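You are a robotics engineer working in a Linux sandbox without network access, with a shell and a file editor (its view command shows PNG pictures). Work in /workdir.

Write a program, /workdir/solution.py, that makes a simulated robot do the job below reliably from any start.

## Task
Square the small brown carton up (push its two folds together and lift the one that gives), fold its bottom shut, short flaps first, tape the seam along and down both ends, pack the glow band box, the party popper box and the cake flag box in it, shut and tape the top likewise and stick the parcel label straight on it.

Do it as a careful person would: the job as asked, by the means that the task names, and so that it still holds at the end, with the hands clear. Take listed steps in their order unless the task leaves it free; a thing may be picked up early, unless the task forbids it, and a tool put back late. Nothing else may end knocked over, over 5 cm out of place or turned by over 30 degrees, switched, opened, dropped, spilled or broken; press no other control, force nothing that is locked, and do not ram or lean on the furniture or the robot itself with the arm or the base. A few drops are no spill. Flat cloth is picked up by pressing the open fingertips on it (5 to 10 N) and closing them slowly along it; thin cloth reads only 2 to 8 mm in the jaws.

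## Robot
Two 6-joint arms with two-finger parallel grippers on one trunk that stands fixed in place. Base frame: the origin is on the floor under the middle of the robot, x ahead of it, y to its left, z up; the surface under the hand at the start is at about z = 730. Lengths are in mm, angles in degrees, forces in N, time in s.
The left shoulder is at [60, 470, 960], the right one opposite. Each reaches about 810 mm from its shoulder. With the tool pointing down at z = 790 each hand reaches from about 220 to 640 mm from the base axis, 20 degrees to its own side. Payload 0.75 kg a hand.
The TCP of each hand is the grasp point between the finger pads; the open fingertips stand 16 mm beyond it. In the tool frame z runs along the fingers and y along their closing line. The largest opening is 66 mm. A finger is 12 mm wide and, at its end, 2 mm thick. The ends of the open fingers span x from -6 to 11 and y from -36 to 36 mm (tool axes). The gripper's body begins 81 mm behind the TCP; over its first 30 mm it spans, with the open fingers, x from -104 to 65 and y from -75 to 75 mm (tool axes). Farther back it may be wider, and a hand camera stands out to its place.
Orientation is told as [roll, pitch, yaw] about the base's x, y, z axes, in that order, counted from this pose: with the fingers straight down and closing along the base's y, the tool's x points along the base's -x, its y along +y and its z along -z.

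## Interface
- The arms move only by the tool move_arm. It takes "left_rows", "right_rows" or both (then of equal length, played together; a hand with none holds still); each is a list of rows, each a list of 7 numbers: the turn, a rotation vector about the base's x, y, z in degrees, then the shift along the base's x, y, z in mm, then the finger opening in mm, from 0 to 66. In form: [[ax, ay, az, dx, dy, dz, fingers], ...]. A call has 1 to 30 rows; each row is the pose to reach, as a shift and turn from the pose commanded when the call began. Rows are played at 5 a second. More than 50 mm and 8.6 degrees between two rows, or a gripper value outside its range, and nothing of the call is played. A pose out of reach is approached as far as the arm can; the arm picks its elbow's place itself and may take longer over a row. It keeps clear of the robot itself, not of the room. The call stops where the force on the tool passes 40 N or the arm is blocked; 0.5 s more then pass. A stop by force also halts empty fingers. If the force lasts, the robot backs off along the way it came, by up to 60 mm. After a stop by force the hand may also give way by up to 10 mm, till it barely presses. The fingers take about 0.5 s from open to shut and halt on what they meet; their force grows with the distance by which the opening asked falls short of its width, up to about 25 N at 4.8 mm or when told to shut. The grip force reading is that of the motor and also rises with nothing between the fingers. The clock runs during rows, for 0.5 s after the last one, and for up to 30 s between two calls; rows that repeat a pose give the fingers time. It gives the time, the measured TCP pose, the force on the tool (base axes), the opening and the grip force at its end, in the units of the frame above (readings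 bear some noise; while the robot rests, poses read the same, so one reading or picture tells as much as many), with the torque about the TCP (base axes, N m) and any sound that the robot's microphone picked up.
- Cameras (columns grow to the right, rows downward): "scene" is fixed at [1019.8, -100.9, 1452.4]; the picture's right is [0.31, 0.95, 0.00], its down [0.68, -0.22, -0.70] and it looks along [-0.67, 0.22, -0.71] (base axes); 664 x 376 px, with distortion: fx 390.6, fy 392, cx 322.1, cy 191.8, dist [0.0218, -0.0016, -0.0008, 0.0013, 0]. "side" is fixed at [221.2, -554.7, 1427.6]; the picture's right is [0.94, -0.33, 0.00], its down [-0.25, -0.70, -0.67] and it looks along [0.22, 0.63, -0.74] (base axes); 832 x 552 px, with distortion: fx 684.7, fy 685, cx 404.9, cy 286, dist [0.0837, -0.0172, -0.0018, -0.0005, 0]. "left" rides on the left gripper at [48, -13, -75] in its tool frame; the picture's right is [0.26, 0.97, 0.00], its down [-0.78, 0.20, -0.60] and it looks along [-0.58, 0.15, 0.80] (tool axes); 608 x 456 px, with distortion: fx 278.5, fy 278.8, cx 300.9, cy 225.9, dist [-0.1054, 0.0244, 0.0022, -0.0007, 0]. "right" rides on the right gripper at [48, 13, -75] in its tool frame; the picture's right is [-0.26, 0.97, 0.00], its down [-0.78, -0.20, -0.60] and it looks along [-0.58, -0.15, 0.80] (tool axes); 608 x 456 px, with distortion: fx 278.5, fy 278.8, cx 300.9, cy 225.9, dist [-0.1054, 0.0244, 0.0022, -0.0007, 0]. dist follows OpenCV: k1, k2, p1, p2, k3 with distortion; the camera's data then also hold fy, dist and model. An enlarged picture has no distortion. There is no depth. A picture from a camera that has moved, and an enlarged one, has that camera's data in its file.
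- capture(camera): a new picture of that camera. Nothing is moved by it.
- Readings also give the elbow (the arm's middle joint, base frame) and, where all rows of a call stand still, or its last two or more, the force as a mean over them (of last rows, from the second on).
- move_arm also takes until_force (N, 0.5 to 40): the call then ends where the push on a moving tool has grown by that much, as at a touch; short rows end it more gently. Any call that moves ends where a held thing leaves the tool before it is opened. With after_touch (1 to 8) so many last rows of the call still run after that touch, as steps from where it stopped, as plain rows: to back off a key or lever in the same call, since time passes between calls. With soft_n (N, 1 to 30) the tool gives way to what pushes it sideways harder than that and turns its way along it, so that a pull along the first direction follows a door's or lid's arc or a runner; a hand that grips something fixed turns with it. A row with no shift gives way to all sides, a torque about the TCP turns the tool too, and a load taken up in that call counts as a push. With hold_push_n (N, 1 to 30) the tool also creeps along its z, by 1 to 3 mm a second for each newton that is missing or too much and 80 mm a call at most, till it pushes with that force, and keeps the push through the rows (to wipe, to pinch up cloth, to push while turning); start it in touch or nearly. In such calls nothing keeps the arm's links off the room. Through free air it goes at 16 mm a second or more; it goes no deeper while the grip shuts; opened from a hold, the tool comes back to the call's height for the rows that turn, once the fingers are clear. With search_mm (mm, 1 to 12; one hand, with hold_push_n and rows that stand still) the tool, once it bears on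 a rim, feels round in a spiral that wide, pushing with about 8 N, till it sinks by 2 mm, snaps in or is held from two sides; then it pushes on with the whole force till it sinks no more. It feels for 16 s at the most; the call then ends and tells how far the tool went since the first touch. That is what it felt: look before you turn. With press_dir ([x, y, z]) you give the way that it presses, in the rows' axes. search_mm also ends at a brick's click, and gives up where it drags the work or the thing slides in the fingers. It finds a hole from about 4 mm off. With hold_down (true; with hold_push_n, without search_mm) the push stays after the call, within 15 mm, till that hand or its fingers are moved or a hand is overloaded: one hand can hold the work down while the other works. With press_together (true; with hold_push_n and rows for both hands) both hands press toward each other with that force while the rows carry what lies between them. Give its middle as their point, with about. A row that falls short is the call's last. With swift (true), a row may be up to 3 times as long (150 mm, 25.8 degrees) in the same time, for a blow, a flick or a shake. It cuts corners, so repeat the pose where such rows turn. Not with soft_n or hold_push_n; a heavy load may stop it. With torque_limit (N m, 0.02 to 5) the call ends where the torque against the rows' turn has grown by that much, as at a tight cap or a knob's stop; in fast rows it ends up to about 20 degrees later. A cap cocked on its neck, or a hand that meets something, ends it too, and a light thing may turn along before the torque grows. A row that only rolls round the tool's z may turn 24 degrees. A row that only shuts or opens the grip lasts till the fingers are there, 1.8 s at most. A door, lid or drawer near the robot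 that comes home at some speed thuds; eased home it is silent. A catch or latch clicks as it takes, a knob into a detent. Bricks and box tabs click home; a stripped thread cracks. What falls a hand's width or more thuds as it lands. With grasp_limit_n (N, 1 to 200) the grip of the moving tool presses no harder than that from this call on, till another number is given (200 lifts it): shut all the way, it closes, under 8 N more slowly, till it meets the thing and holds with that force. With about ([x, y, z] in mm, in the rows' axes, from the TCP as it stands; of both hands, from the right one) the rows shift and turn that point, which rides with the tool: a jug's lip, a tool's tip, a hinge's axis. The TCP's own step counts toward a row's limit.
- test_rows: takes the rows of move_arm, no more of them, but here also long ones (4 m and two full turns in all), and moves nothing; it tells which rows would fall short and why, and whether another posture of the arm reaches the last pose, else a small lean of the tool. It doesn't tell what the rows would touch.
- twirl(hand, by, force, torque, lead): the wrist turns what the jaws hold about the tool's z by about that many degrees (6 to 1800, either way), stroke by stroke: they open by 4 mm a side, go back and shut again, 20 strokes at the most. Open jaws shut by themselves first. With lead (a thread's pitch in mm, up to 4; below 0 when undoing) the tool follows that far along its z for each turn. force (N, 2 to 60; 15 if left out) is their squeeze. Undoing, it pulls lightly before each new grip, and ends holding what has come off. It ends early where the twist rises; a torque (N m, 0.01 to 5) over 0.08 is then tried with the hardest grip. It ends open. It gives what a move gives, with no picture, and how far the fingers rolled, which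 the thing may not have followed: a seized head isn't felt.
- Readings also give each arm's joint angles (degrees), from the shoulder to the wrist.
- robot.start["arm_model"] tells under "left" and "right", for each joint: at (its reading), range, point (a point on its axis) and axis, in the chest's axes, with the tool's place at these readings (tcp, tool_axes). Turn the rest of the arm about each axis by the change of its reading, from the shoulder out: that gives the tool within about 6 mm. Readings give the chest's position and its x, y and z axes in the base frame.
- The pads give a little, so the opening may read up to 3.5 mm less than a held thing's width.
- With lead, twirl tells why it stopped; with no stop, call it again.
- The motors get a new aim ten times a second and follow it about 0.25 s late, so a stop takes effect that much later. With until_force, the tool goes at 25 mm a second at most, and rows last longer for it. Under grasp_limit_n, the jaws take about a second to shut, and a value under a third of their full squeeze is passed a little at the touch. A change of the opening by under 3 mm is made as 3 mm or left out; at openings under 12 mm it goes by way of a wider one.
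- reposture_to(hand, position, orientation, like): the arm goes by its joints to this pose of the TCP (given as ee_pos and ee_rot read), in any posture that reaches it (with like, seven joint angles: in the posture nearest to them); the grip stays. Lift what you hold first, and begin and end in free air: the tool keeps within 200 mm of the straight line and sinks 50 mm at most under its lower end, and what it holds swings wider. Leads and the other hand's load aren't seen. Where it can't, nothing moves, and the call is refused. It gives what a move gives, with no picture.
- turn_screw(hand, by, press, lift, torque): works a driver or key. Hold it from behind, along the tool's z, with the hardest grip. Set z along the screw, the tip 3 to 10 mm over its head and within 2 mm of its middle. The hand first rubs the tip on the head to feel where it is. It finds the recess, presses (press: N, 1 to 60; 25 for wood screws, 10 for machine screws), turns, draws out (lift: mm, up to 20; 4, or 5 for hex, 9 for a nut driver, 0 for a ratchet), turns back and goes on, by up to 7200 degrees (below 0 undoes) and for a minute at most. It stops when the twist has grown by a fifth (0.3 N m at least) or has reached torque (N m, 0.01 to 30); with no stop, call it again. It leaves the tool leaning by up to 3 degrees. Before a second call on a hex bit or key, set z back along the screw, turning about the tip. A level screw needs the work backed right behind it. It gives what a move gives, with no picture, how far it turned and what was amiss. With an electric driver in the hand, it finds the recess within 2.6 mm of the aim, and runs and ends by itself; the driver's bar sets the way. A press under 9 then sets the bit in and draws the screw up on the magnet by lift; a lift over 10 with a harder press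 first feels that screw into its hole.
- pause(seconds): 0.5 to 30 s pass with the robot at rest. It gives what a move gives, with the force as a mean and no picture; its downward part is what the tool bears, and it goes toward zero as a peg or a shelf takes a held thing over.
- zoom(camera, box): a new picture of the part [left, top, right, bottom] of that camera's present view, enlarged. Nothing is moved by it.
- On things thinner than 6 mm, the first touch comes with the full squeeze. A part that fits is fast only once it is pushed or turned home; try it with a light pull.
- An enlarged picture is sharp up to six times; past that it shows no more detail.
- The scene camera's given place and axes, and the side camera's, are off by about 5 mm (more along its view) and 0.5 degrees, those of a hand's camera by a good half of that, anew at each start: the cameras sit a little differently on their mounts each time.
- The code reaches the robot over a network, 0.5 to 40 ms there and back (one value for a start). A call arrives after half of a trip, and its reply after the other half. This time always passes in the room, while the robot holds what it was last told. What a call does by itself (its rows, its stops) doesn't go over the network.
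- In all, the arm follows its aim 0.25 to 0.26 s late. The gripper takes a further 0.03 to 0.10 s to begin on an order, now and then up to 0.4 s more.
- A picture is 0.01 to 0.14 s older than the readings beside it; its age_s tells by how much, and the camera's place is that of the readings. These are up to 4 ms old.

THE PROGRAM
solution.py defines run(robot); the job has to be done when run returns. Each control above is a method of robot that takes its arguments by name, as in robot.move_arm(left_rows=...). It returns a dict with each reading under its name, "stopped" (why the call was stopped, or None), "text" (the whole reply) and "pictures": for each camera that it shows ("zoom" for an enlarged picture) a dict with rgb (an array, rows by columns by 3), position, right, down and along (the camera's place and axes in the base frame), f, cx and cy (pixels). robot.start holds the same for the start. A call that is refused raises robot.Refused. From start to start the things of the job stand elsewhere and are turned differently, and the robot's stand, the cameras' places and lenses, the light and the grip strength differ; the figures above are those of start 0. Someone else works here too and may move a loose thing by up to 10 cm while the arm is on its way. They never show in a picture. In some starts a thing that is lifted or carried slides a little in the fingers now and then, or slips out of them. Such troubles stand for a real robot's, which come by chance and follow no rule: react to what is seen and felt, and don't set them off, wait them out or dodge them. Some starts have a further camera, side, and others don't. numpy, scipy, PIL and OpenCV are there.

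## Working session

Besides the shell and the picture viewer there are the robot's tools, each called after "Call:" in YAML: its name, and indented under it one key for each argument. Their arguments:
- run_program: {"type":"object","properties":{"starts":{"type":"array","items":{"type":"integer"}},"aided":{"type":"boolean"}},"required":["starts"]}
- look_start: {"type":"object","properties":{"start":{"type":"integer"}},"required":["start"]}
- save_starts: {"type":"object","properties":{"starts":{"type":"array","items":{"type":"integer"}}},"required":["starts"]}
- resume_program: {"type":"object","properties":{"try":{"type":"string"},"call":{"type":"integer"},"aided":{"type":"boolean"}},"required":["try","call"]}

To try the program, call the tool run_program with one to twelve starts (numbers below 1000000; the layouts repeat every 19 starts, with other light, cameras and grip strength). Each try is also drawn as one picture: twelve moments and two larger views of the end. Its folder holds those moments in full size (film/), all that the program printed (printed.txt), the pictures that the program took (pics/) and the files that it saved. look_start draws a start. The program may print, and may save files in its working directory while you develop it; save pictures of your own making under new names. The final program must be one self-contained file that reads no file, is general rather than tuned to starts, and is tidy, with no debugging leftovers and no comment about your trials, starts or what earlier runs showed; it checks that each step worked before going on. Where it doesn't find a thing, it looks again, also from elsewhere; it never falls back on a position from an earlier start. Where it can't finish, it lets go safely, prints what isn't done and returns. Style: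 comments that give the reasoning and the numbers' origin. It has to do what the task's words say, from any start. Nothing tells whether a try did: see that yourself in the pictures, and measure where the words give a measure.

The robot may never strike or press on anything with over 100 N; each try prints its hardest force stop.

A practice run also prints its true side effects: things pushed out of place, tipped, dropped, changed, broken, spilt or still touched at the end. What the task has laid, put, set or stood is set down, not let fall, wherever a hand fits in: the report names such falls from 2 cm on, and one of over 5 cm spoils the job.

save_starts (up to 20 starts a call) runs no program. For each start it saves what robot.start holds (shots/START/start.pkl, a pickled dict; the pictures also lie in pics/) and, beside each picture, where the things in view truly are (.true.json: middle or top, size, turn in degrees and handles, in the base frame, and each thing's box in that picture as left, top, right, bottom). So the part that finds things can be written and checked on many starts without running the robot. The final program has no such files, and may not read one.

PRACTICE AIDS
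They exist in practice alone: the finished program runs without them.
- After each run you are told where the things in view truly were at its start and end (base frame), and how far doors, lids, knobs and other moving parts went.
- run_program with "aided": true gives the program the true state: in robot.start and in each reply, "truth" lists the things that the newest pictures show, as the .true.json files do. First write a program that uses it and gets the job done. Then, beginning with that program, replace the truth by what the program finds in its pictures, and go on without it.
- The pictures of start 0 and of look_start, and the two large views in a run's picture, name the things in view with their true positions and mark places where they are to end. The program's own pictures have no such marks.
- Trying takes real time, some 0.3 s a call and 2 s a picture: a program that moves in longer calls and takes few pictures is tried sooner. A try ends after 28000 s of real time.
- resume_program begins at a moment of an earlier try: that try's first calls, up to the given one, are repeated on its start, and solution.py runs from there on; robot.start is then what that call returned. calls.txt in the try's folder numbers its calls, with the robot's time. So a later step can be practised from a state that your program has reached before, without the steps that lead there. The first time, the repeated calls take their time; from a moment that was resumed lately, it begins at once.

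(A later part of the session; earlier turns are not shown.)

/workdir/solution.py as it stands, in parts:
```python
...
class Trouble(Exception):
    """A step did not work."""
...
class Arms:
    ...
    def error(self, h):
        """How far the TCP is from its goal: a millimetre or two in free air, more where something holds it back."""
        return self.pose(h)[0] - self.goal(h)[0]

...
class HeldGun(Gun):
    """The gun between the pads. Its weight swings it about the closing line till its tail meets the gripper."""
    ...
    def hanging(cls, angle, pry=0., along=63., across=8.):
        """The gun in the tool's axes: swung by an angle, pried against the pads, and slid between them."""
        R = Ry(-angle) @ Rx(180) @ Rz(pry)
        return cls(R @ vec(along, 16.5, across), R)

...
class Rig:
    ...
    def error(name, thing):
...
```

```bash
cd /workdir && ls -la w | head -100 && cat w/mk3.sh w/mk2.sh && wc -l w/core.py w/room.py w/eye.py w/find.py w/job.py
```

```text
total 4184
drwxr-xr-x 3 agent agent    4096 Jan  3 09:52 .
drwxr-xr-x 8 agent agent    4096 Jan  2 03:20 ..
-rw-r--r-- 1 agent agent     526 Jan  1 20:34 an1.py
-rw-r--r-- 1 agent agent    1807 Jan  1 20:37 an2.py
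-rw-r--r-- 1 agent agent    1367 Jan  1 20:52 an3.py
-rw-r--r-- 1 agent agent    1152 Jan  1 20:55 an4.py
-rw-r--r-- 1 agent agent     574 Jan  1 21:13 an5.py
-rw-r--r-- 1 agent agent    1272 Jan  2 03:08 an6.py
-rw-r--r-- 1 agent agent     823 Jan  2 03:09 an7.py
drwxr-xr-x 3 agent agent    4096 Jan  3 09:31 bak
-rw-r--r-- 1 agent agent    5787 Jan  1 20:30 base.py
-rw-r--r-- 1 agent agent    5749 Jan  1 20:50 bot.py
-rw-r--r-- 1 agent agent    1473 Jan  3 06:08 cm.py
-rw-r--r-- 1 agent agent   20437 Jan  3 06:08 cm1.py
-rw-r--r-- 1 agent agent   23599 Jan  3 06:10 cm2.py
-rw-r--r-- 1 agent agent    1213 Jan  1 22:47 col.py
-rw-r--r-- 1 agent agent   17012 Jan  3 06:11 core.py
-rw-r--r-- 1 agent agent    2552 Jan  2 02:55 design.py
-rw-r--r-- 1 agent agent    3677 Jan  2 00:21 dev.py
-rw-r--r-- 1 agent agent   12086 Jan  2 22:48 dev2.py
-rw-r--r-- 1 agent agent    2776 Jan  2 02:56 dry.py
-rwxr-xr-x 1 agent agent     459 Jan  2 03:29 dry.sh
-rw-r--r-- 1 agent agent    4399 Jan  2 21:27 dry2.py
-rw-r--r-- 1 agent agent     838 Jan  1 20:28 e1.py
-rw-r--r-- 1 agent agent    1321 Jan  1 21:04 e10.py
-rw-r--r-- 1 agent agent    1778 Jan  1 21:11 e11.py
-rw-r--r-- 1 agent agent    1151 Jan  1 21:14 e12.py
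-rw-r--r-- 1 agent agent    1499 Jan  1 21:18 e13.py
-rw-r--r-- 1 agent agent     807 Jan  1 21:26 e14.py
-rw-r--r-- 1 agent agent     867 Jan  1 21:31 e15.py
-rw-r--r-- 1 agent agent     230 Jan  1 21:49 e16.py
-rw-r--r-- 1 agent agent     938 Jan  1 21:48 e17.py
-rw-r--r-- 1 agent agent     440 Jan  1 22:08 e18.py
-rw-r--r-- 1 agent agent    1141 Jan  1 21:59 e19.py
-rw-r--r-- 1 agent agent    1491 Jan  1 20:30 e2.py
-rw-r--r-- 1 agent agent     823 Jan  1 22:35 e20.py
-rw-r--r-- 1 agent agent     887 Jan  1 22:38 e21.py
-rw-r--r-- 1 agent agent     751 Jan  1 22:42 e22.py
-rw-r--r-- 1 agent agent    1003 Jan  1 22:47 e23.py
-rw-r--r-- 1 agent agent    1287 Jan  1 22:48 e24.py
-rw-r--r-- 1 agent agent    1087 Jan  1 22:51 e25.py
-rw-r--r-- 1 agent agent    1103 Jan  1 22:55 e26.py
-rw-r--r-- 1 agent agent    1076 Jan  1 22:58 e27.py
-rw-r--r-- 1 agent agent     434 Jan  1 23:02 e28.py
-rw-r--r-- 1 agent agent    1089 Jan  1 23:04 e29.py
-rw-r--r-- 1 agent agent     865 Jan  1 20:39 e3.py
-rw-r--r-- 1 agent agent     754 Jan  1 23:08 e30.py
-rw-r--r-- 1 agent agent     337 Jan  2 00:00 e31.py
-rw-r--r-- 1 agent agent     898 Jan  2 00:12 e32.py
-rw-r--r-- 1 agent agent     981 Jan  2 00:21 e33.py
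-rw-r--r-- 1 agent agent     326 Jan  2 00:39 e34.py
-rw-r--r-- 1 agent agent    1079 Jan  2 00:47 e35.py
-rw-r--r-- 1 agent agent     184 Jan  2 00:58 e36.py
-rw-r--r-- 1 agent agent     731 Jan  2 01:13 e37.py
-rw-r--r-- 1 agent agent     479 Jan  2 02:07 e38.py
-rw-r--r-- 1 agent agent     319 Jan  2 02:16 e39.py
-rw-r--r-- 1 agent agent    1064 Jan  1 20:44 e4.py
-rw-r--r-- 1 agent agent     950 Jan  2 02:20 e40.py
-rw-r--r-- 1 agent agent     916 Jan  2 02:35 e41.py
-rw-r--r-- 1 agent agent     684 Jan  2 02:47 e42.py
-rw-r--r-- 1 agent agent    1203 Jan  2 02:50 e43.py
-rw-r--r-- 1 agent agent    1111 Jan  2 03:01 e44.py
-rw-r--r-- 1 agent agent    2104 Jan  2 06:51 e45.py
-rw-r--r-- 1 agent agent     794 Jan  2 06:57 e46.py
-rw-r--r-- 1 agent agent     674 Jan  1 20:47 e5.py
-rw-r--r-- 1 agent agent     961 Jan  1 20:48 e6.py
-rw-r--r-- 1 agent agent    1037 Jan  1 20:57 e7.py
-rw-r--r-- 1 agent agent     778 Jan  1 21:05 e8.py
-rw-r--r-- 1 agent agent     999 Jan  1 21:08 e9.py
-rw-r--r-- 1 agent agent     311 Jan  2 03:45 ed.py
-rw-r--r-- 1 agent agent   10520 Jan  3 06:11 eye.py
-rw-r--r-- 1 agent agent   23526 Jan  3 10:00 find.py
-rw-r--r-- 1 agent agent    2088 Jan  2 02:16 fl.py
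-rw-r--r-- 1 agent agent    2030 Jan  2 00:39 gl.py
-rw-r--r-- 1 agent agent    1027 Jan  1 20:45 gunlib.py
-rw-r--r-- 1 agent agent    1317 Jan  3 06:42 hook1.py
-rw-r--r-- 1 agent agent    1277 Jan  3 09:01 hook2.py
-rw-r--r-- 1 agent agent     403 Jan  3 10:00 hook3.py
-rw-r--r-- 1 agent agent   63836 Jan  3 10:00 job.py
-rwxr-xr-x 1 agent agent     335 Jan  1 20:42 last.sh
-rw-r--r-- 1 agent agent    1428 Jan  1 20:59 lay.py
-rw-r--r-- 1 agent agent 1367579 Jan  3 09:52 m1.png
-rw-r--r-- 1 agent agent 2158272 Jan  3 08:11 m2.png
-rwxr-xr-x 1 agent agent     211 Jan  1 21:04 mk.sh
-rwxr-xr-x 1 agent agent     243 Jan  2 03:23 mk2.sh
-rwxr-xr-x 1 agent agent     139 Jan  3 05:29 mk3.sh
-rw-r--r-- 1 agent agent     651 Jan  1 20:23 mont.py
-rw-r--r-- 1 agent agent     651 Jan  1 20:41 ortho.py
-rw-r--r-- 1 agent agent    1618 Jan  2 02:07 pk.py
-rwxr-xr-x 1 agent agent     363 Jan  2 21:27 rep.sh
-rw-r--r-- 1 agent agent    2177 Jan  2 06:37 rg.py
-rw-r--r-- 1 agent agent    1807 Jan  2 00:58 rl.py
-rw-r--r-- 1 agent agent   13831 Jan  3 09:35 room.py
-rw-r--r-- 1 agent agent     501 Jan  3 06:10 same.py
-rw-r--r-- 1 agent agent    5243 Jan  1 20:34 sfm.py
-rw-r--r-- 1 agent agent    2417 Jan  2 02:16 sh.py
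-rw-r--r-- 1 agent agent     836 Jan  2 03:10 t1.py
-rw-r--r-- 1 agent agent     279 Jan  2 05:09 t10.py
-rw-r--r-- 1 agent agent     980 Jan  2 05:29 t11.py
#!/bin/sh
# plain single file
cd /workdir; cat w/core.py w/room.py w/eye.py w/find.py w/job.py > solution.py; python3 -c "import solution"
#!/bin/sh
# w/mk2.sh 'python line' : dev build
cd /workdir; cat w/core.py w/room.py w/eye.py $(ls w/find.py 2>/dev/null) w/job.py w/dev2.py > solution.py; echo "$1" >> solution.py; python3 -c "import ast;ast.parse(open('solution.py').read())"
   392 w/core.py
   294 w/room.py
   190 w/eye.py
   432 w/find.py
  1150 w/job.py
  2458 total
```

```bash
cd /workdir && grep -n "def " w/job.py && cat w/hook3.py
```

```text
17:    def __init__(self, robot):
21:    def picture(self, h):
25:    def without_other_arm(self, view):
32:    def calibrate(self):
65:    def note(self, name, thing):
72:    def station(self, h, target, distance, bearing, slope):
89:    def watch(self, stations):
95:    def survey(self):
101:    def idle(self):
104:    def see_carton(self, hands=None, steep=False, **expected):
123:    def see(self, name, h, bearing):
142:    def still_there(self, name, *hands):
145:    def arrive(self, stop, flipped=(), name='carton'):
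165:def drag_stop(carton, height):
184:    def __init__(self, carton, slide):
187:    def fold(self, shear):
193:    def notch(self, shear):
197:    def left(self, shear, gap=-2., up=1., force=0., down=0.):
204:    def right(self, shear, gap=-2., up=1., force=0., slant=None):
211:    def top(self, shear, force=0., up=0.):
216:    def both(self, shear, gap=-2., up=1., force=0.):
219:    def result(self):
223:def clamp_stop(c, az, rolled, hold, gap, force=0., up=0.):
234:def flap_hand(h, az, tilt, folded, far=False):
242:def hold_stop(carton, up=0., force=0., tilt=20.):
249:def gun_grasp(gun, raised=0., slid=0., tilt=0.):
256:def reachable_gun(gun):
268:def gun_stop(held, roller, az, slope, force=(0, 0, 0)):
278:def label_stop(edge, az, grasp, along=0., up=0., opening=34, pitch=25., back=0.):
285:def dab_stop(place, up, force=0.):
304:    def __init__(self, robot):
309:    def steps(self):
324:    def attempt(self, name, step):
338:    def let_go(self, keep=False):
354:    def squaring_room(self, plan):
365:    def best_squaring(self, cartons):
367:        def merit(plan):
373:    def drag(self, goal):
390:    def square(self):
411:    def pinch_folds(self, plan, height):
437:    def push_open(self, plan, height):
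474:    def roll(self, goal, hold, height):
479:        def at(k, z, gap=0., force=16. + 2 * self.again, up=0.):
497:    def see_turned(self, goal):
503:    def stand_up(self):
510:    def turn_over(self):
518:    def set_upright(self):
522:        def at(k, opening, lift=0., back=0., up=0.):
540:    def shove(self, place, by):
543:        def at(c, line, out, force=0., up=0.):
571:    def turn_round(self):
577:    def fold_short(self):
583:        def at(angle, reach, tilt, out=0., up=0.):
602:    def shut(self):
608:        def edge(h, inward, up=0., out=0., force=0., folded=0., flap_force=0., over=None):
619:        def both(*where, **how):
622:        def withdraw(h):
628:        def near(angle, force=0., up=0.):
635:        def far(angle, force=0., out=0., up=0.):
678:    def wind(self, tool_down_to):
684:    def take_gun(self):
721:    def put_gun(self):
752:    def tape_half(self):
779:    def gun_at(self, along, up, slope, force=0 * Z, az=None, aside=0.):
785:    def see_gun(self, least):
793:    def aim_gun(self):
802:    def strip(self):
847:    def spread(self):
851:        def at(out, z):
863:    def off_the_stand(self, h, p, R):
877:    def sink(self, h, p):
887:    def drawing_out(self, name, h, by):
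891:        def way(inset, end, tilt, roll):
904:    def draw_out(self, name, h, stops):
914:    def pick_box(self, name, h, pitch, ahead, roll):
923:        def facing(box):
928:        def grasp(box):
932:        def room(by):
943:        def put_back():
984:    def pack(self, name):
1001:        def at(shift, up, opening=0):
1017:    def label_places(self, carton):
1025:    def laying_room(self, carton, edge, az, grasp, flipped):
1036:    def laying(self, carton, grasp, flipped):
1042:    def label_plan(self, label):
1063:    def take_label(self):
1073:        def at(*how):
1076:        def put_back():
1097:    def see_label(self):
1101:    def stick_label(self):
1112:        def at(along, up, opening=0, back=0.):
1115:        def over(reach, up, force=0.):
1118:        def dab(reach):
1140:def run(robot):

_gg=gun_grasp; SLIDE=[]
_tg=Packer.take_gun
def take_gun(self):
    global gun_grasp
    s=SLIDE.pop(0) if SLIDE else 0
    gun_grasp=lambda gun,raised=0.,slid=0.:_gg(gun,raised,slid+s)
    try: _tg(self)
    finally: gun_grasp=_gg
Packer.take_gun=take_gun
FOOL=[]; _sg=Packer.see_gun
def see_gun(self,least):
    if FOOL and FOOL.pop(0): return False
    return _sg(self,least)
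Packer.see_gun=see_gun
```

```bash
cd /workdir && sed -n 240,352p w/job.py && sed -n 672,846p w/job.py
```

```text
def hold_stop(carton, up=0., force=0., tilt=20.):
    """The left hand's open fingertips on both long flaps, one on each side of the seam. They stand 80 from the middle,
    which leaves the right half of the seam to the gun."""
    place = carton.c + 80 * carton.u + (52 + up) * Z
    return {'left': (*tip(place, lean(carton.az + 180, tilt), (7, 0, 16)), 66, -force * Z)}


def gun_grasp(gun, raised=0., slid=0., tilt=0.):
    """The tool on the gun's handle, which has been raised by that angle about the gun's nose. 206 from the nose the
    fingers clear the roll, and the tail is still long enough to meet the gripper."""
    nose = gun.centre + gun.R @ vec(150, -18, -29)
    return nose + gun.R @ Ry(raised) @ vec(-206 - slid, 0, 24), gun.R @ Ry(-tilt) @ DOWN @ Rz(180)


def reachable_gun(gun):
    """The gun, turned about its grip by as little as keeps the last joint off its stop during the lift.
    Jaws that close askew by that much turn the gun with them."""
    for twist in (0, 3, -3, 6, -6, 9, -9, 12, -12):
        grip = gun_grasp(gun)[0]
        turned = Gun(grip + Rz(twist) @ (gun.centre - grip), Rz(twist) @ gun.R)
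        way = [solve('right', *gun_grasp(turned, raised)) for raised in (0, 40, 70)]
        if min(margin(q) for q in way) > 5.5 and way[0][5] * way[-1][5] > 0:
            return turned
    raise Trouble('the tape gun is out of reach')


def gun_stop(held, roller, az, slope, force=(0, 0, 0)):
    """The tool pose that puts the gun's roller at a place, bound for az, with the handle raised by slope. The force is
    wanted at the roller; the gun's weight of 3.5 N comes on top."""
    ahead = heading(az)
    x, y = -cos(slope) * ahead - sin(slope) * Z, cos(slope) * Z - sin(slope) * ahead
    R = np.column_stack([x, y, np.cross(x, y)]) @ held.R.T
    p = roller - R @ held.at(Gun.ROLLER)
    return {'right': (p, R, 0, wrench(vec(*force), roller - p) + wrench(3.5 * Z, R @ held.at(Gun.WEIGHT)))}


def label_stop(edge, az, grasp, along=0., up=0., opening=34, pitch=25., back=0.):
    """The left fingertips by the label's free edge; the label runs toward az. grasp holds the hand's heading from that
    direction and its roll. The pads pitch about the label's cross axis only, as its edge can't twist."""
    R = turn(heading(az + 90) * pitch) @ lean(az + grasp[0], 90, grasp[1])
    return {'left': (*tip(edge + along * heading(az) + up * Z - back * heading(az + grasp[0]), R), opening)}


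def dab_stop(place, up, force=0.):
    """The shut right fingertips over a place on the label."""
    return {'right': (*tip(place + up * Z, lean(90, 20), (7, 0, 16)), 0, -force * Z)}


class Packer(Watcher):
    """The job. `again` counts the tries at the present step, and `put_back` tells how to set a load down."""

    # The pinch's way along and over the label's free edge. Peeling, it takes 15 of the edge and goes up and back, so
    # that the label comes off bit by bit. Laying, it comes down till the drooping far end sticks, and follows the label
    # as that flattens.
    PEEL = ((15, 6), (15, 16), (12, 35), (5, 60), (-10, 90), (-20, 120))
    LAY = ((27, 90), (27, 60), (27, 45), (22, 35), (17, 22), (15, 10), (14, 4))
    # For each box: the hand, its place in the carton (along u and v), the tool's tilt toward the robot and toward the
    # hand's own side, and how far its middle lies ahead of the TCP. The long box lies along the far wall and the others
    # end to end before it. Tilt and grip keep the gripper's body off the standing flaps.
    PACKING = {'glow band box': ('right', 0, 44, 20, 10, 0), 'party popper box': ('left', 53, -23, -10, 4, -28),
               'cake flag box': ('left', -60, -23, -10, 20, 30)}

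    def __init__(self, robot):
        super().__init__(robot)
        self.gun_home = self.held_gun = self.pinch = None
        self.gun_astray, self.put_back, self.again = False, {}, 0

    def steps(self):
        """One hand has to hold the flaps down while the other tapes, so each seam is taped in two overlapping halves,
        from the middle down an end, with the carton turned round in between."""
        return [('looking round', self.calibrate), ('squaring the carton', self.square),
                ('standing it bottom up', self.stand_up),
                ('folding the short bottom flaps', self.fold_short), ('shutting the bottom', self.shut),
                ('taping the bottom', self.tape_half), ('turning it round', self.turn_round),
                ('taping the rest of the bottom', self.tape_half), ('turning it over', self.turn_over),
                ('spreading the top flaps', self.spread),
                *((f'packing the {name}', lambda name=name: self.pack(name)) for name in BOXES),
                ('folding the short top flaps', self.fold_short), ('shutting the top', self.shut),
                ('taping the top', self.tape_half), ('turning it round', self.turn_round),
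                ('taping the rest of the top', self.tape_half),
                ('taking the label', self.take_label), ('sticking it on', self.stick_label)]

    def attempt(self, name, step):
        """Try a step up to four times, each new try beginning with free hands and a look at the carton."""
        for self.again in range(4):
            try:
                if self.again:
                    self.let_go(keep=self.pinch is not None)
                    if self.carton:
                        self.see_carton()
                step()
                return True
            except Exception as trouble:
                print(f'Trouble with {name}: {trouble}')
        return False

    def let_go(self, keep=False):
        """Ease all pushes, draw low hands back along their fingers and up, and put loads back unless they are to be
        kept. Where a hand can't go back 60, less will do."""
        for h in HANDS[::-1]:
            (p, R), empty = self.goal(h), self.load[h] is None
            eased = {h: (p, R, min(66, self.width(h) + 12) if empty else None, 0 * Z)}
            for back in (60, 30, 0) * int(p[2] < TABLE + 300):
                with contextlib.suppress(Trouble):
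                    self.move([eased] * 3 + [{h: (p - back * R[:, 2] + up * Z,)} for up in (10, 70)], step=12,
                              **{'grasp_limit_n': 200} if empty else {})
                    break
            if self.load[h] is not None and not keep:
                self.put_back[h]()

    # ------------------------------------------------------------ squaring
        self.see_carton(['right'], upper=(90, 90, 90, 90))
        if min(self.carton.upper[1::2]) < 75:
            raise Trouble('the long flaps are not shut')

    # ------------------------------------------------------------ tape

    def wind(self, tool_down_to):
        """Turn the wrist with the gun hanging under the upright tool, where its weight keeps it on its stop."""
        q = solve('right', vec(370, -400, 1030), DOWN)
        for roll in (self.aim['right'][5], tool_down_to):
            self.travel({'right': np.r_[q[:5], roll]})

    def take_gun(self):
        """Take the gun by its handle. Held softly, with 14 N, it pivots between the pads as the hand lifts the handle
        about the nose; once it lies against its stop, the grip is made firm. So the roller's place in the hand is
        known."""
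        h = 'right'
        for _ in range(3):
            seen = self.see('tape gun', h, self.things['tape gun'].yaw)
            gun = reachable_gun(seen)
            p, R = gun_grasp(gun)
            self.approach({h: (p + 70 * Z, R, 66)})
            if not self.still_there('tape gun', h):
                continue
            # Its home is where it was found, or where someone else has put it since; not where it was dropped.
            if not self.gun_astray and (self.gun_home is None or norm(seen.centre - self.gun_home.centre) > 35):
                self.gun_home = seen
            self.gun_astray, self.put_back[h] = True, self.put_gun
            self.move([{h: (p + 35 * Z, R, 50)}, {h: (p,)}], step=12)
            self.settle(h)
            self.move([{h: (p, R, 0)}] * 5, grasp_limit_n=14)
            # The handle is 22 wide, and the pads give by up to 3.5.
            if 17 < self.width(h) < 29:
                self.held_gun = HeldGun.hanging(HeldGun.STOP)
                self.load[h], self.room['tape gun'] = self.held_gun.balls(), []
                try:
                    self.move([{h: (gun_grasp(gun, a)[0] + 10 * Z,)} for a in (10, 20, 30, 40, 55)], step=12)
                    self.move([{h: ()}] * 3 + [{h: (gun_grasp(gun, 70)[0] + 10 * Z,)}], step=12, grasp_limit_n=200)
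                    self.shift(h, 50 * Z - 40 * unit((p - shoulder(h)) * (X + Y)))
                    if self.width(h) > 17:
                        return
                except Dropped:
                    pass
                self.load[h] = None
                self.note('tape gun', gun)
            self.move([{h: (None, None, 50)}] * 3)
            self.shift(h, 70 * Z)
        raise Trouble('the tape gun can not be picked up')

    def put_gun(self):
        """Set the gun down nose first, as it was lifted. It has to end well within the 50 mm and 30 degrees allowed."""
        h, home, gun = 'right', self.gun_home, reachable_gun(self.gun_home)
        for tries_left in (2, 1, 0):
            # After a trouble, make sure that the gun has not slid since it was last seen.
            if self.again and self.held_gun.hang < 60:
                self.aim_gun()
            self.wind(solve(h, *gun_grasp(gun, 55))[5])
            # A gun that has slid past its stop may hang plumb. Its arc is longer and begins right over the nose, which
            # the hand reaches only if it leans forward.
            steepest, slid, tilt = (88, self.held_gun.slid, 30) if self.held_gun.hang > 60 else (55, 0, 0)
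            (p, R), *arc = (gun_grasp(gun, k * steepest, slid, k * tilt) for k in np.linspace(1, 0, 12))
            self.approach({h: (p + 60 * Z, R, 0)})
            self.go(h, p + 25 * Z, step=11)
            # Under the gun's weight the hand comes to rest below its goal, unless the nose has landed.
            if self.error(h)[2] > 4 + 3 * self.again:
                raise Trouble('the tape gun hangs lower than it should')
            self.move([{h: pose} for pose in arc], step=11)
            self.settle(h)
            self.load[h] = None
            self.move([{h: (None, None, 50)}] * 3)
            self.shift(h, 90 * Z)
            self.note('tape gun', gun)
            seen = self.see('tape gun', h, gun.yaw)
            if norm(seen.centre - home.centre) < 30 and abs(wrap(seen.yaw - home.yaw)) < 20:
                self.gun_astray = False
                return
            if tries_left:
                self.take_gun()
        raise Trouble('the tape gun is not back in its place')

    def tape_half(self):
        """Tape the right half of the seam and that end wall, while the left hand holds the flaps down with 20 N."""
        if norm(self.carton.place - SPOT[:2]) > 40 or abs(self.carton.az - 84) > 10:
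            self.let_go()
            self.see_carton()
            self.shove(SPOT, 84 - self.carton.az)
        carton = self.carton
        if not self.push['left'].any():
            self.arrive(hold_stop(carton, 65))
            self.move([hold_stop(carton, 12), hold_stop(carton, 0, 5), hold_stop(carton, 0, 20)], step=6)
            self.note('carton', carton.but(upper=(90, 90, 90, 90)))
        # Each strip gets a fresh grip, as a failed one may have moved the gun in the hand.
        for _ in range(3):
            self.take_gun()
            laid = self.aim_gun() and self.strip()
            self.put_gun()
            if laid:
                break
        self.go('left', self.goal('left')[0] + 3 * Z, push=0 * Z, step=6)
        self.shift('left', 70 * Z)
        tape = tape_along(self.see_carton(), self.carton)
        # Places 7 to 11 lie on the right half of the top, and 12 and 13 on the end wall below it.
        if tape[8:12].all():
            self.note('carton', self.carton.but(upper=(90, 90, 90, 90), taped=True))
        if not tape[7:14].all():
            raise Trouble('the tape has not stuck all the way')

    def gun_at(self, along, up, slope, force=0 * Z, az=None, aside=0.):
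        """The roller's axis so far along the seam and over the carton's upper face, bound for the right end."""
        carton = self.carton
        roller = carton.c + along * carton.u + aside * carton.v + (52.5 + up) * Z
        return gun_stop(self.held_gun, roller, (az or carton.az) + 180, slope, force)

    def see_gun(self, least):
        """Whether the gun is seen to hang in the hand by at least that angle. If so, its place there is noted."""
        seen = fit_held_gun([self.picture(h) for h in HANDS], self.pose('right'))
        if not seen or seen.hang < least:
            return False
        self.held_gun = HeldGun.hanging(seen.hang, 0, *(seen.centre @ seen.R)[::2])
        return True

    def aim_gun(self):
        """Bring the gun over the carton, where both cameras see it well. False if it is not on its stop."""
        h, ready = 'right', self.gun_at(-90, 50, 15)
        if self.aim[h][5] < 60:
            self.wind(solve(h, *ready[h][:2])[5])
        self.approach(ready)
        self.move([ready])
        return self.see_gun(42) and self.held_gun.hang < 60

    def strip(self):
        """Lay one strip and tear it off; True if tape was heard to unroll both on the top and on the wall.

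        It begins 15 beyond the middle, so that the halves overlap. The roller touches at up = 12; it is sent deeper,
        because the gun gives between the pads."""
        h, at, u = 'right', self.gun_at, self.carton.u
        # The heading that is square to the end wall, and a degree more: a push then holds the gun against its stop.
        square = min(self.carton.az + self.carton.shear - 89, 95)
        self.move([at(15, 40, 15)], step=25)
        self.settle(h)
        self.heard = []
        self.move([at(15, 12, 15), at(15, -10, 15, -7 * Z)], step=4)
        self.move([at(-104, -10, 15, -7 * Z)], step=6)
        on_top = self.heard.count('rip') > 2 and 'snap' not in self.heard
        self.move([at(-112, 2, 15, -6 * Z), at(-138.5, 5, 12)], step=4, twist=3)
        # Tape that doesn't catch on the wall is tried once more, a little to the side.
        for aside in (-3, -10):
            # Rolling off the edge can swing the gun between the pads, and a roller that meets the wall askew lays no
            # tape, so it is aimed anew. Down to a hang of 35 the wrist can make up for the swing.
            self.see_gun(35)
            # The roller's axis when it touches the end wall: half the carton's length and its own radius.
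            wall = -125.5
            self.move([at(wall - 13, -11, 5, 0 * u, square, aside)], step=4, twist=3)
            self.heard = []
            for _ in range(4):
                # Feel for the wall. The left hand leans against the roller's push, so that the carton stays.
                self.move([{**at(wall, -11, 5, 9 * u, square, aside), 'left': (None, None, None, -20 * Z - 4 * u)}],
                          step=3)
                p, R = self.pose(h)
                off = (p + R @ self.held_gun.at(Gun.ROLLER) - self.carton.c) @ u - wall
                wall += min(off, 4)
                if abs(off) < 1.5:
                    break
            self.move([at(wall, -56, 5, 9 * u, square, aside)], step=4)
            on_wall = self.heard.count('rip') > 1
            self.move([{**at(wall - 10, -56, 5, 0 * u, square, aside), 'left': (None, None, None, -20 * Z)}], step=8)
            if on_wall or not on_top:
                break
        # Drawn away from the wall, the tape is cut by the gun. Its heading keeps the wrist 5 degrees from its limit.
        self.move([at(wall - 110, -20, 10, az=min(self.carton.az, self.held_gun.hang + 34))], step=8)
        self.shift(h, 40 * u + 90 * Z)
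        return on_top and on_wall

    # ------------------------------------------------------------ packing
```

```bash
cd /workdir && grep -n "class HeldGun" -A 110 w/find.py w/room.py | cut -d- -f3- | head -190
```

```text
w/room.py:65:class HeldGun(Gun):
    """The gun between the pads. Its weight swings it about the closing line till its tail meets the gripper."""

    # The angle by which it has swung then.
    STOP = 48.5

    @classmethod
    def hanging(cls, angle, pry=0., along=63., across=8.):
        """The gun in the tool's axes: swung by an angle, pried against the pads, and slid between them."""
        R = Ry(-angle) @ Rx(180) @ Rz(pry)
        return cls(R @ vec(along, 16.5, across), R)

    @property
    def hang(self):
        return atan2(self.R[2, 0], self.R[0, 0])

    @property
    def slid(self):
        """By how much it has slid toward its nose."""
        return self.centre @ self.R[:, 0] - 63


class Carton:
    """The carton as twelve plates. Its long walls run along u, which points left; v points away from the robot.

    shear is the angle between its walls (2 when flat). upper holds the angles of the left, far, right and near flap of
    the end that is up (or that faces the robot while it lies), and lower is that of the other end's flaps; 90 is shut.
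    c is its middle: 52 over the table when it stands shut, 126 when it stands on open flaps."""

    def __init__(self, place, az, lying=False, shear=90., upper=(0, 0, 0, 0), lower=0., taped=False):
        self.place, self.az, self.lying = vec(*place[:2]), az, lying
        self.shear, self.upper, self.lower, self.taped = shear, vec(*upper), lower, taped
        self.u, self.v = heading(az), heading(az - 90)
        self.c = vec(*self.place, TABLE + (3.5 + 75 * sin(shear) if lying else 52 if lower else 126))

    def but(self, **changes):
        names = 'place', 'az', 'lying', 'shear', 'upper', 'lower', 'taped'
        return Carton(**{**{name: getattr(self, name) for name in names}, **changes})

    @property
    def centre(self):
        return self.c

    def moved(self, shift, R):
        return self.but(place=self.place + shift[:2], az=self.az + rotvec(R)[2])

    def blocks(self):
        """Each wall and its two flaps. Inside it measures 220 x 150 x 101, the card is 3.5 thick and the flaps are 76
        long. The short flaps hinge 46.2 from the middle and the long ones, which lie over them, 50.3."""
        R, x, y = Rz(self.az - 90) @ Ry(-90 * self.lying), 75 * sin(self.shear), 75 * cos(self.shear)
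        corners = np.array([(-x, 110 + y, 0), (x, 110 - y, 0), (x, -110 - y, 0), (-x, y - 110, 0)]) @ R.T
        up, plates = R[:, 2], []
        for k, (a, b) in enumerate(zip(corners, np.roll(corners, -1, 0))):
            along, length, hinge = unit(b - a), norm(b - a), (46.2, 50.3)[k % 2]
            out = np.cross(up, along)
            middle = self.c + (a + b) / 2 + 1.75 * out
            plates.append(Block(middle, np.column_stack([along, out, up]), (length, 3.5, 101)))
            for end, angle in ((up, self.upper[k]), (-up, self.lower)):
                reach = cos(angle) * end - sin(angle) * out
                axes = np.column_stack([along, np.cross(reach, along), reach])
                plates.append(Block(middle + hinge * end + 38 * reach, axes, (length - 4, 3.5, 76)))
        return plates


def lattice(xs, ys, zs, radius):
    """Balls (x, y, z, radius) on a grid."""
    return [(x, y, z, radius) for x in xs for y in ys for z in zs]


# The gripper's body as balls in the tool's axes: rail, both cameras with their brackets, wrist.
BODY = np.array(lattice((-13, 13), np.linspace(-61, 61, 7), [-84], 16) + lattice((-66, -88), (-7, 7), (-101, -119), 16)
                + lattice([60], (-10, 10), [-95], 12) + [(38, 0, -95, 14), (-40, 0, -115, 14)]
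                + lattice([0], [0], (-120, -150, -180, -200), 36), float)
# A finger, which widens and thickens from its tip to its root; y counts from its pad.
FINGER = np.array([ball for z, wide, thick in ((12, 3, 3), (0, 6, 4), (-15, 9, 6), (-32, 12, 9), (-52, 16, 10))
                   for ball in lattice((1 - wide, 1 + wide), [thick], [z], thick)], float)


def moved(balls, p, R):
    return np.c_[p + balls[:, :3] @ R.T, balls[:, 3]]


def arm_balls(h, q, opening=None, load=None):
    """An arm as balls (x, y, z, radius); without an opening the fingers are left out."""
    elbow, wrist, p, R = links(h, q)
    hand = [BODY] + [(FINGER + vec(0, opening / 2, 0, 0)) * vec(1, s, 1, 1) for s in (-1, 1) if opening is not None]
    hand = np.vstack(hand if load is None else hand + [load])
    return np.vstack([moved(hand, p, R), np.c_[np.linspace(elbow, wrist, 9), np.full(9, 38)]])


def gaps(balls, blocks):
    """For each block its distance from the nearest ball."""
    balls = balls.reshape(-1, 4)
    beyond = np.array([np.abs((balls[:, :3] - b.centre) @ b.R) - b.half for b in blocks])
    return (np.linalg.norm(np.maximum(beyond, 0), axis=2) + np.minimum(beyond.max(2), 0) - balls[:, 3]).min(1)


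def apart(a, b):
    """The distance between two sets of balls."""
    return float((cdist(a[:, :3], b[:, :3]) - a[:, 3:] - b[:, 3]).min())


def comfort(h, q):
    """The room left in the joints, in mm or thereabouts: 5 degrees off the limits and 8 off a straight wrist. With the
    wrist over 585 from the shoulder, the elbow's friction alone reads as 40 N and stops the arm."""
    if q is None:
        return -200.
    return min(3 * (margin(q) - 5), 585 - norm(links(h, q)[1] - shoulder(h)), 2 * (abs(q[4]) - 8))


class Traveller(Arms):
```

```bash
cd /workdir && grep -n "def fit_held_gun" -A 48 w/find.py
```

```text
376:def fit_held_gun(views, pose):
377-    """The gun in the tool's axes, or None. Any swing is as likely as another; pry and slip are rather small. Only if
378-    that doesn't fit, it is sought as a gun that has slid so far that it misses its stop."""
379-    def placed(how):
380-        gun = HeldGun.hanging(*how)
381-        return HeldGun(pose[0] + pose[1] @ gun.centre, pose[1] @ gun.R)
382-
383-    def merit(how, blur):
384-        odd = norm((how - vec(how[0], 0, 63, 8)) / spread)
385-        return support(views, COLOURS['tape gun'], *outline(placed(how)), blur).sum() - 3 * odd ** 2
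386-
387-    steps = (1.5, 0, 0, 0), (0, 1.5, 0, 0), (0, 0, 4, 0), (0, 0, 0, 3), (1, 0, 0, 3.5)
388-    for angles, alongs, spread in ((range(9, 64, 3), (58, 66, 74), (10, 10, 10, 5)),
389-                                   (range(63, 115, 3), range(50, 131, 8), (10, 10, 40, 10))):
390-        grid = [vec(angle, pry, along, 8) for angle in angles for pry in (-6, -3, 0, 3, 6) for along in alongs]
391-        how = max(climb(merit, start, steps) for start in sorted(grid, key=lambda how: -merit(how, 4.))[:3])[1]
392-        if best_of('tape gun', views, [placed(how)]):
393-            return HeldGun.hanging(*how)
394-    return None
395-
396-
397-def refine_carton(views, guess, reach, swing):
398-    """The carton's place, shear and flap angles, beginning with a guess."""
399-    def merit(option, part=slice(None)):
400-        """Marks that agree by less than 0.25 count against it, and so does a flap far from its guess."""
401-        blocks = option.blocks()
402-        found = support(views, CARD, np.vstack([block_marks(block) for block in blocks[part]]), blocks, 1.5)
403-        return (found - .25).sum() - np.abs(option.upper - guess.upper) @ (.25, .04, .25, .04)
404-
405-    def sheared(shear):
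406-        """While it lies, most of what is seen is the upper wall, so that one is kept in its place."""
407-        shift = carton.lying * 75 * (cos(shear) - cos(carton.shear))
408-        return carton.but(shear=shear, place=carton.place + shift * carton.u[:2])
409-
410-    carton = slide(views, CARD, guess, reach, swing)
411-    for changes, wide in ((np.arange(-24, 25, 4), True), (np.arange(-4, 5, 2), False)):
412-        if guess.shear > 15 and not guess.lower:
413-            carton = max((sheared(carton.shear + change / 2) for change in changes), key=merit)
414-        # The long flaps first; the short ones show only while those are open.
415-        for k in (1, 3, 0, 2) * (not guess.lying and not guess.taped):
416-            if k % 2 or max(carton.upper[1::2]) < 45:
417-                angles = np.arange(-30, 96 if k % 2 else 126, 5) if wide else carton.upper[k] + changes
418-                carton = max((carton.but(upper=np.where(np.arange(4) == k, angle, carton.upper)) for angle in angles),
419-                             key=lambda option: merit(option, slice(3 * k + 1, 3 * k + 2)))
420-        carton = slide(views, CARD, carton, changes[-1] / 2, changes[-1] / 6)
421-    return carton
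422-
423-
424-def fit_carton(views, guess):
```

```bash
cd /workdir && python3 - <<'EOF'
s=open('w/job.py').read()
old="""            if self.error(h)[2] > 4 + 3 * self.again:
                raise Trouble('the tape gun hangs lower than it should')
"""
new="""            if self.error(h)[2] > 4 + 3 * self.again:
                # Then it has slid, unseen: the next try takes it to hang plumb, and 30 lower.
                self.held_gun = HeldGun.hanging(88, 0, 63 + slid + 30)
                raise Trouble('the tape gun hangs lower than it should')
"""
assert old in s
open('w/job.py','w').write(s.replace(old,new))
EOF
w/mk2.sh "$(cat w/hook3.py)
UNTIL=6; SLIDE[:]=[40]; FOOL[:]=[1]"; tail -5 solution.py; sed -n 1,40p w/hook2.py | head -30
```

```text
def see_gun(self,least):
    if FOOL and FOOL.pop(0): return False
    return _sg(self,least)
Packer.see_gun=see_gun
UNTIL=6; SLIDE[:]=[40]; FOOL[:]=[1]

_play2=Arms.play
def probe(tag):
    r=S.robot.capture(camera='scene'); S.n+=1; S.shots+=1
    T={t['name'].replace('small brown ',''):t for t in r.get('truth',[])}
    if 'red tape gun' not in T or 'carton' not in T: log('   probe',tag,'unseen',list(T)); return
    g=T['red tape gun']; c=true_carton(T,P.carton); pose=P.pose('right'); hg=true_held(T,pose)
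    d=vec(*g['centre'])-g['handles'][0]
    roller=pose[0]+pose[1]@hg.at(Gun.ROLLER); believed=pose[0]+pose[1]@P.held_gun.at(Gun.ROLLER)
    n=heading(c.az+c.shear-90); rel=roller-c.c
    log(f'   probe #{S.n} {tag} gunaz {atan2(d[1],d[0]):.1f} yaw {g["yaw"]} tilt {g.get("tilt")} wall {c.az+c.shear-90:.1f} roller n {rel@n:.1f} v {rel@c.v:.1f} z {rel[2]-52.5:.1f} believed {F(((believed-P.carton.c)@P.carton.u,(believed-P.carton.c)@P.carton.v,believed[2]-P.carton.c[2]-52.5),1)} {tell(hg)} heard {P.heard}')
    if FIRST:
        FIRST.pop(); log(T)
FIRST=[1]
_src=open(sys._getframe().f_code.co_filename).read().split('\n') if os.path.exists(sys._getframe().f_code.co_filename) else None
def play2(self,rows,**k):
    _play2(self,rows,**k)
    f=sys._getframe(1)
    while f.f_code.co_name in('move','go','shift'): f=f.f_back
    if f.f_code.co_name=='strip' and f.f_lineno==PROBE: probe(f.f_lineno)
Arms.play=play2
```

Call:
resume_program:
  try: "109_start26"
  call: 151
  aided: true

```text
start 26: the program ran to its end; ended at 689 s after 173 calls; force stops 0; side effects: none; picture: runs/113_start26/film.png
truly, at the start (base frame, mm): small brown carton middle [380.0, 105.0, 732.0], turned -90.0 degrees; glow band box middle [350.0, -225.0, 757.0], turned 0.0 degrees; small brown carton inside top [335.0, 105.0, 808.0], turned -90.0 degrees; party popper box middle [360.0, 335.0, 760.0], turned -90.0 degrees; cake flag box middle [275.0, 335.0, 755.0], turned -90.0 degrees; parcel label middle [475.0, 335.0, 814.0], turned -90.0 degrees; order board middle [400.0, 335.0, 734.0], turned -90.0 degrees; label feeder middle [501.0, 335.0, 776.0], turned -90.0 degrees; small brown carton back bottom flap middle [291.0, -45.0, 741.0], turned to 0.0 degrees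 (shut 90.0, open 0.0); small brown carton back wall middle [380.0, -45.0, 741.0], turned to 178.0 degrees (shut 90.0, open 0.0); small brown carton right bottom flap middle [295.0, -80.0, 734.0], turned to -0.0 degrees (shut 90.0, open 0.0); small brown carton left wall middle [380.0, 140.0, 738.0], turned to 2.0 degrees (shut 90.0, open 0.0); small brown carton left bottom flap middle [295.0, 140.0, 738.0], turned to 0.0 degrees (shut 90.0, open 0.0); small brown carton front bottom flap middle [291.0, 105.0, 732.0], turned to 0.0 degrees (shut 90.0, open 0.0); yellow birthday t-shirt middle [350.0, 619.0, 758.0], its own corners (two of the hem, then the upper outer ends) [[287.0, 637.0, 732.0], [316.0, 550.0, 732.0], [346.0, 523.0, 731.0], [306.0, 701.0, 731.0]], the middle of its top edge [450.0, 598.0, 732.0], 20% lying open; small brown carton left top flap middle [465.0, 140.0, 738.0], turned to 0.0 degrees (shut 90.0, open 0.0)
truly, at the end (base frame, mm): small brown carton middle [279.0, 21.0, 856.0], turned -98.0 degrees; glow band box middle [350.0, -225.0, 757.0], turned 0.0 degrees; small brown carton inside top [355.0, 10.0, 901.0], turned -98.0 degrees; party popper box middle [360.0, 335.0, 760.0], turned -90.0 degrees; cake flag box middle [275.0, 335.0, 755.0], turned -90.0 degrees; parcel label middle [475.0, 335.0, 814.0], turned -90.0 degrees; small brown carton left bottom flap middle [363.0, 81.0, 903.0], turned to 90.0 degrees (shut 90.0, open 0.0); small brown carton right bottom flap middle [346.0, -66.0, 903.0], turned to 90.0 degrees (shut 90.0, open 0.0); small brown carton right wall middle [339.0, -103.0, 856.0], turned to 87.8 degrees (shut 90.0, open 0.0); small brown carton left wall middle [370.0, 118.0, 856.0], turned to 87.8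 degrees (shut 90.0, open 0.0); small brown carton front bottom flap middle [317.0, 16.0, 907.0], turned to 90.3 degrees (shut 90.0, open 0.0); small brown carton back bottom flap middle [392.0, 0.0, 907.0], turned to 90.3 degrees (shut 90.0, open 0.0); small brown carton back wall middle [430.0, -6.0, 856.0], turned to 92.2 degrees (shut 90.0, open 0.0); red tape gun middle [412.0, -346.0, 768.0], turned 0.0 degrees; small brown carton right top flap middle [339.0, -103.0, 772.0], turned to 0.0 degrees (shut 90.0, open 0.0); small brown carton left top flap middle [370.0, 118.0, 772.0], turned to -0.0 degrees (shut 90.0, open 0.0)
truly, parts that move: small brown carton back bottom flap turns from 90 (shut) to 0 (open) degrees: 0 at the start, 0 to 90.3 on the way, 90.3 at the end; small brown carton back wall turns from 90 (shut) to 0 (open) degrees: 178 at the start, 92.2 to 178 on the way, 92.2 at the end; small brown carton right bottom flap turns from 90 (shut) to 0 (open) degrees: -0 at the start, -0 to 90 on the way, 90 at the end; small brown carton left wall turns from 90 (shut) to 0 (open) degrees: 2 at the start, 2 to 87.8 on the way, 87.8 at the end; small brown carton left bottom flap turns from 90 (shut) to 0 (open) degrees: 0 at the start, 0 to 90 on the way, 90 at the end; small brown carton front bottom flap turns from 90 (shut) to 0 (open) degrees: 0 at the start, 0 to 90.3 on the way, 90.3 at the end; small brown carton left top flap turns from 90 (shut) to 0 (open) degrees: 0 at the start, 0 to 0 on the way, -0 at the end; small brown carton front top flap turns from 90 (shut) to 0 (open) degrees: 0.6 at the start, -0 to 4.1 on the way, 1.8 at the end
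```

```bash
cd /workdir && cut -c1-220 runs/113_start26/log.txt | tail -40; cat runs/113_start26/printed.txt | cut -c1-200 | tail
```

```text
resumed /workdir/runs/112_start26/keys.pkl 5 0.0
== 5 taping the bottom at call 151, 0s 91 MB
#154 tape gun v1 [404.9,-339.4,768] yaw 1.2 r0.75 | true None 
TROUBLE #175 Trouble with taping the bottom: the tape gun hangs lower than it should ['tape_half:2077', 'put_gun:2047']
#189 tape gun v3 [484.5,-356.4,768] yaw 0.5 r0.70 | true None 
#192 tape gun v4 [484.8,-355.8,768] yaw 0.7 r0.74 | true [488,-362,768] yaw -1.0 
#209 held_gun v7 [49,-16.5,47.8] hang 51.0 pry -0.0 r0.57 | true [47.4,-15.9,41.4] hang 52.1 pry -0.4 3s
#223 tape gun v8 [406.9,-339.7,768] yaw 1.3 r0.78 | true None 
#228 carton v10 [354.6,6.4] az 82.7 sh 87 [90,52,90,50] r0.52 | true [357.5,4.3] az 82.0 sh 88 [89,53,89,53] 
#235 tape gun v13 [406.8,-339.4,768] yaw 1.3 r0.77 | true None 
#252 held_gun v16 [24.5,-14.4,47.9] hang 68.2 pry -2.2 r0.39 | true [23.6,-16.2,56.7] hang 64.9 pry -0.8 8s
#265 tape gun v17 [420.8,-337.1,768] yaw 1.6 r0.76 | true None 
#268 tape gun v18 [421.3,-337.2,768] yaw 1.8 r0.75 | true None 
#285 held_gun v21 [47.3,-16.5,39.9] hang 49.8 pry -0.0 r0.61 | true [47.4,-16.5,38.5] hang 49.8 pry -0.3 2s
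#293 held_gun v23 [50.7,-16.9,38.6] hang 46.5 pry 0.4 r0.45 | true [50.3,-15.9,36] hang 45.4 pry -0.1 3s
#304 held_gun v25 [47.7,-14,42.1] hang 44.3 pry -2.2 r0.61 | true [50.6,-14,36.1] hang 46.0 pry -2.7 2s
#318 tape gun v26 [408.5,-340.6,768] yaw 0.8 r0.77 | true None 
#324 carton v28 [351.8,8.6] az 83.2 sh 87 [90,90,90,90] r0.52 | true [354.5,7.5] az 82.0 sh 88 [90,90,90,90] 
   tape ......#########
== done at call 324, 619s
```

```bash
cd /workdir && w/mk3.sh && awk 'length>120' solution.py | wc -l && cp solution.py w/bak/solution_113.py && cp w/job.py w/bak/job_113.py && cp w/find.py w/bak/find_113.py && w/mk2.sh "pass"
```

```text
0
```

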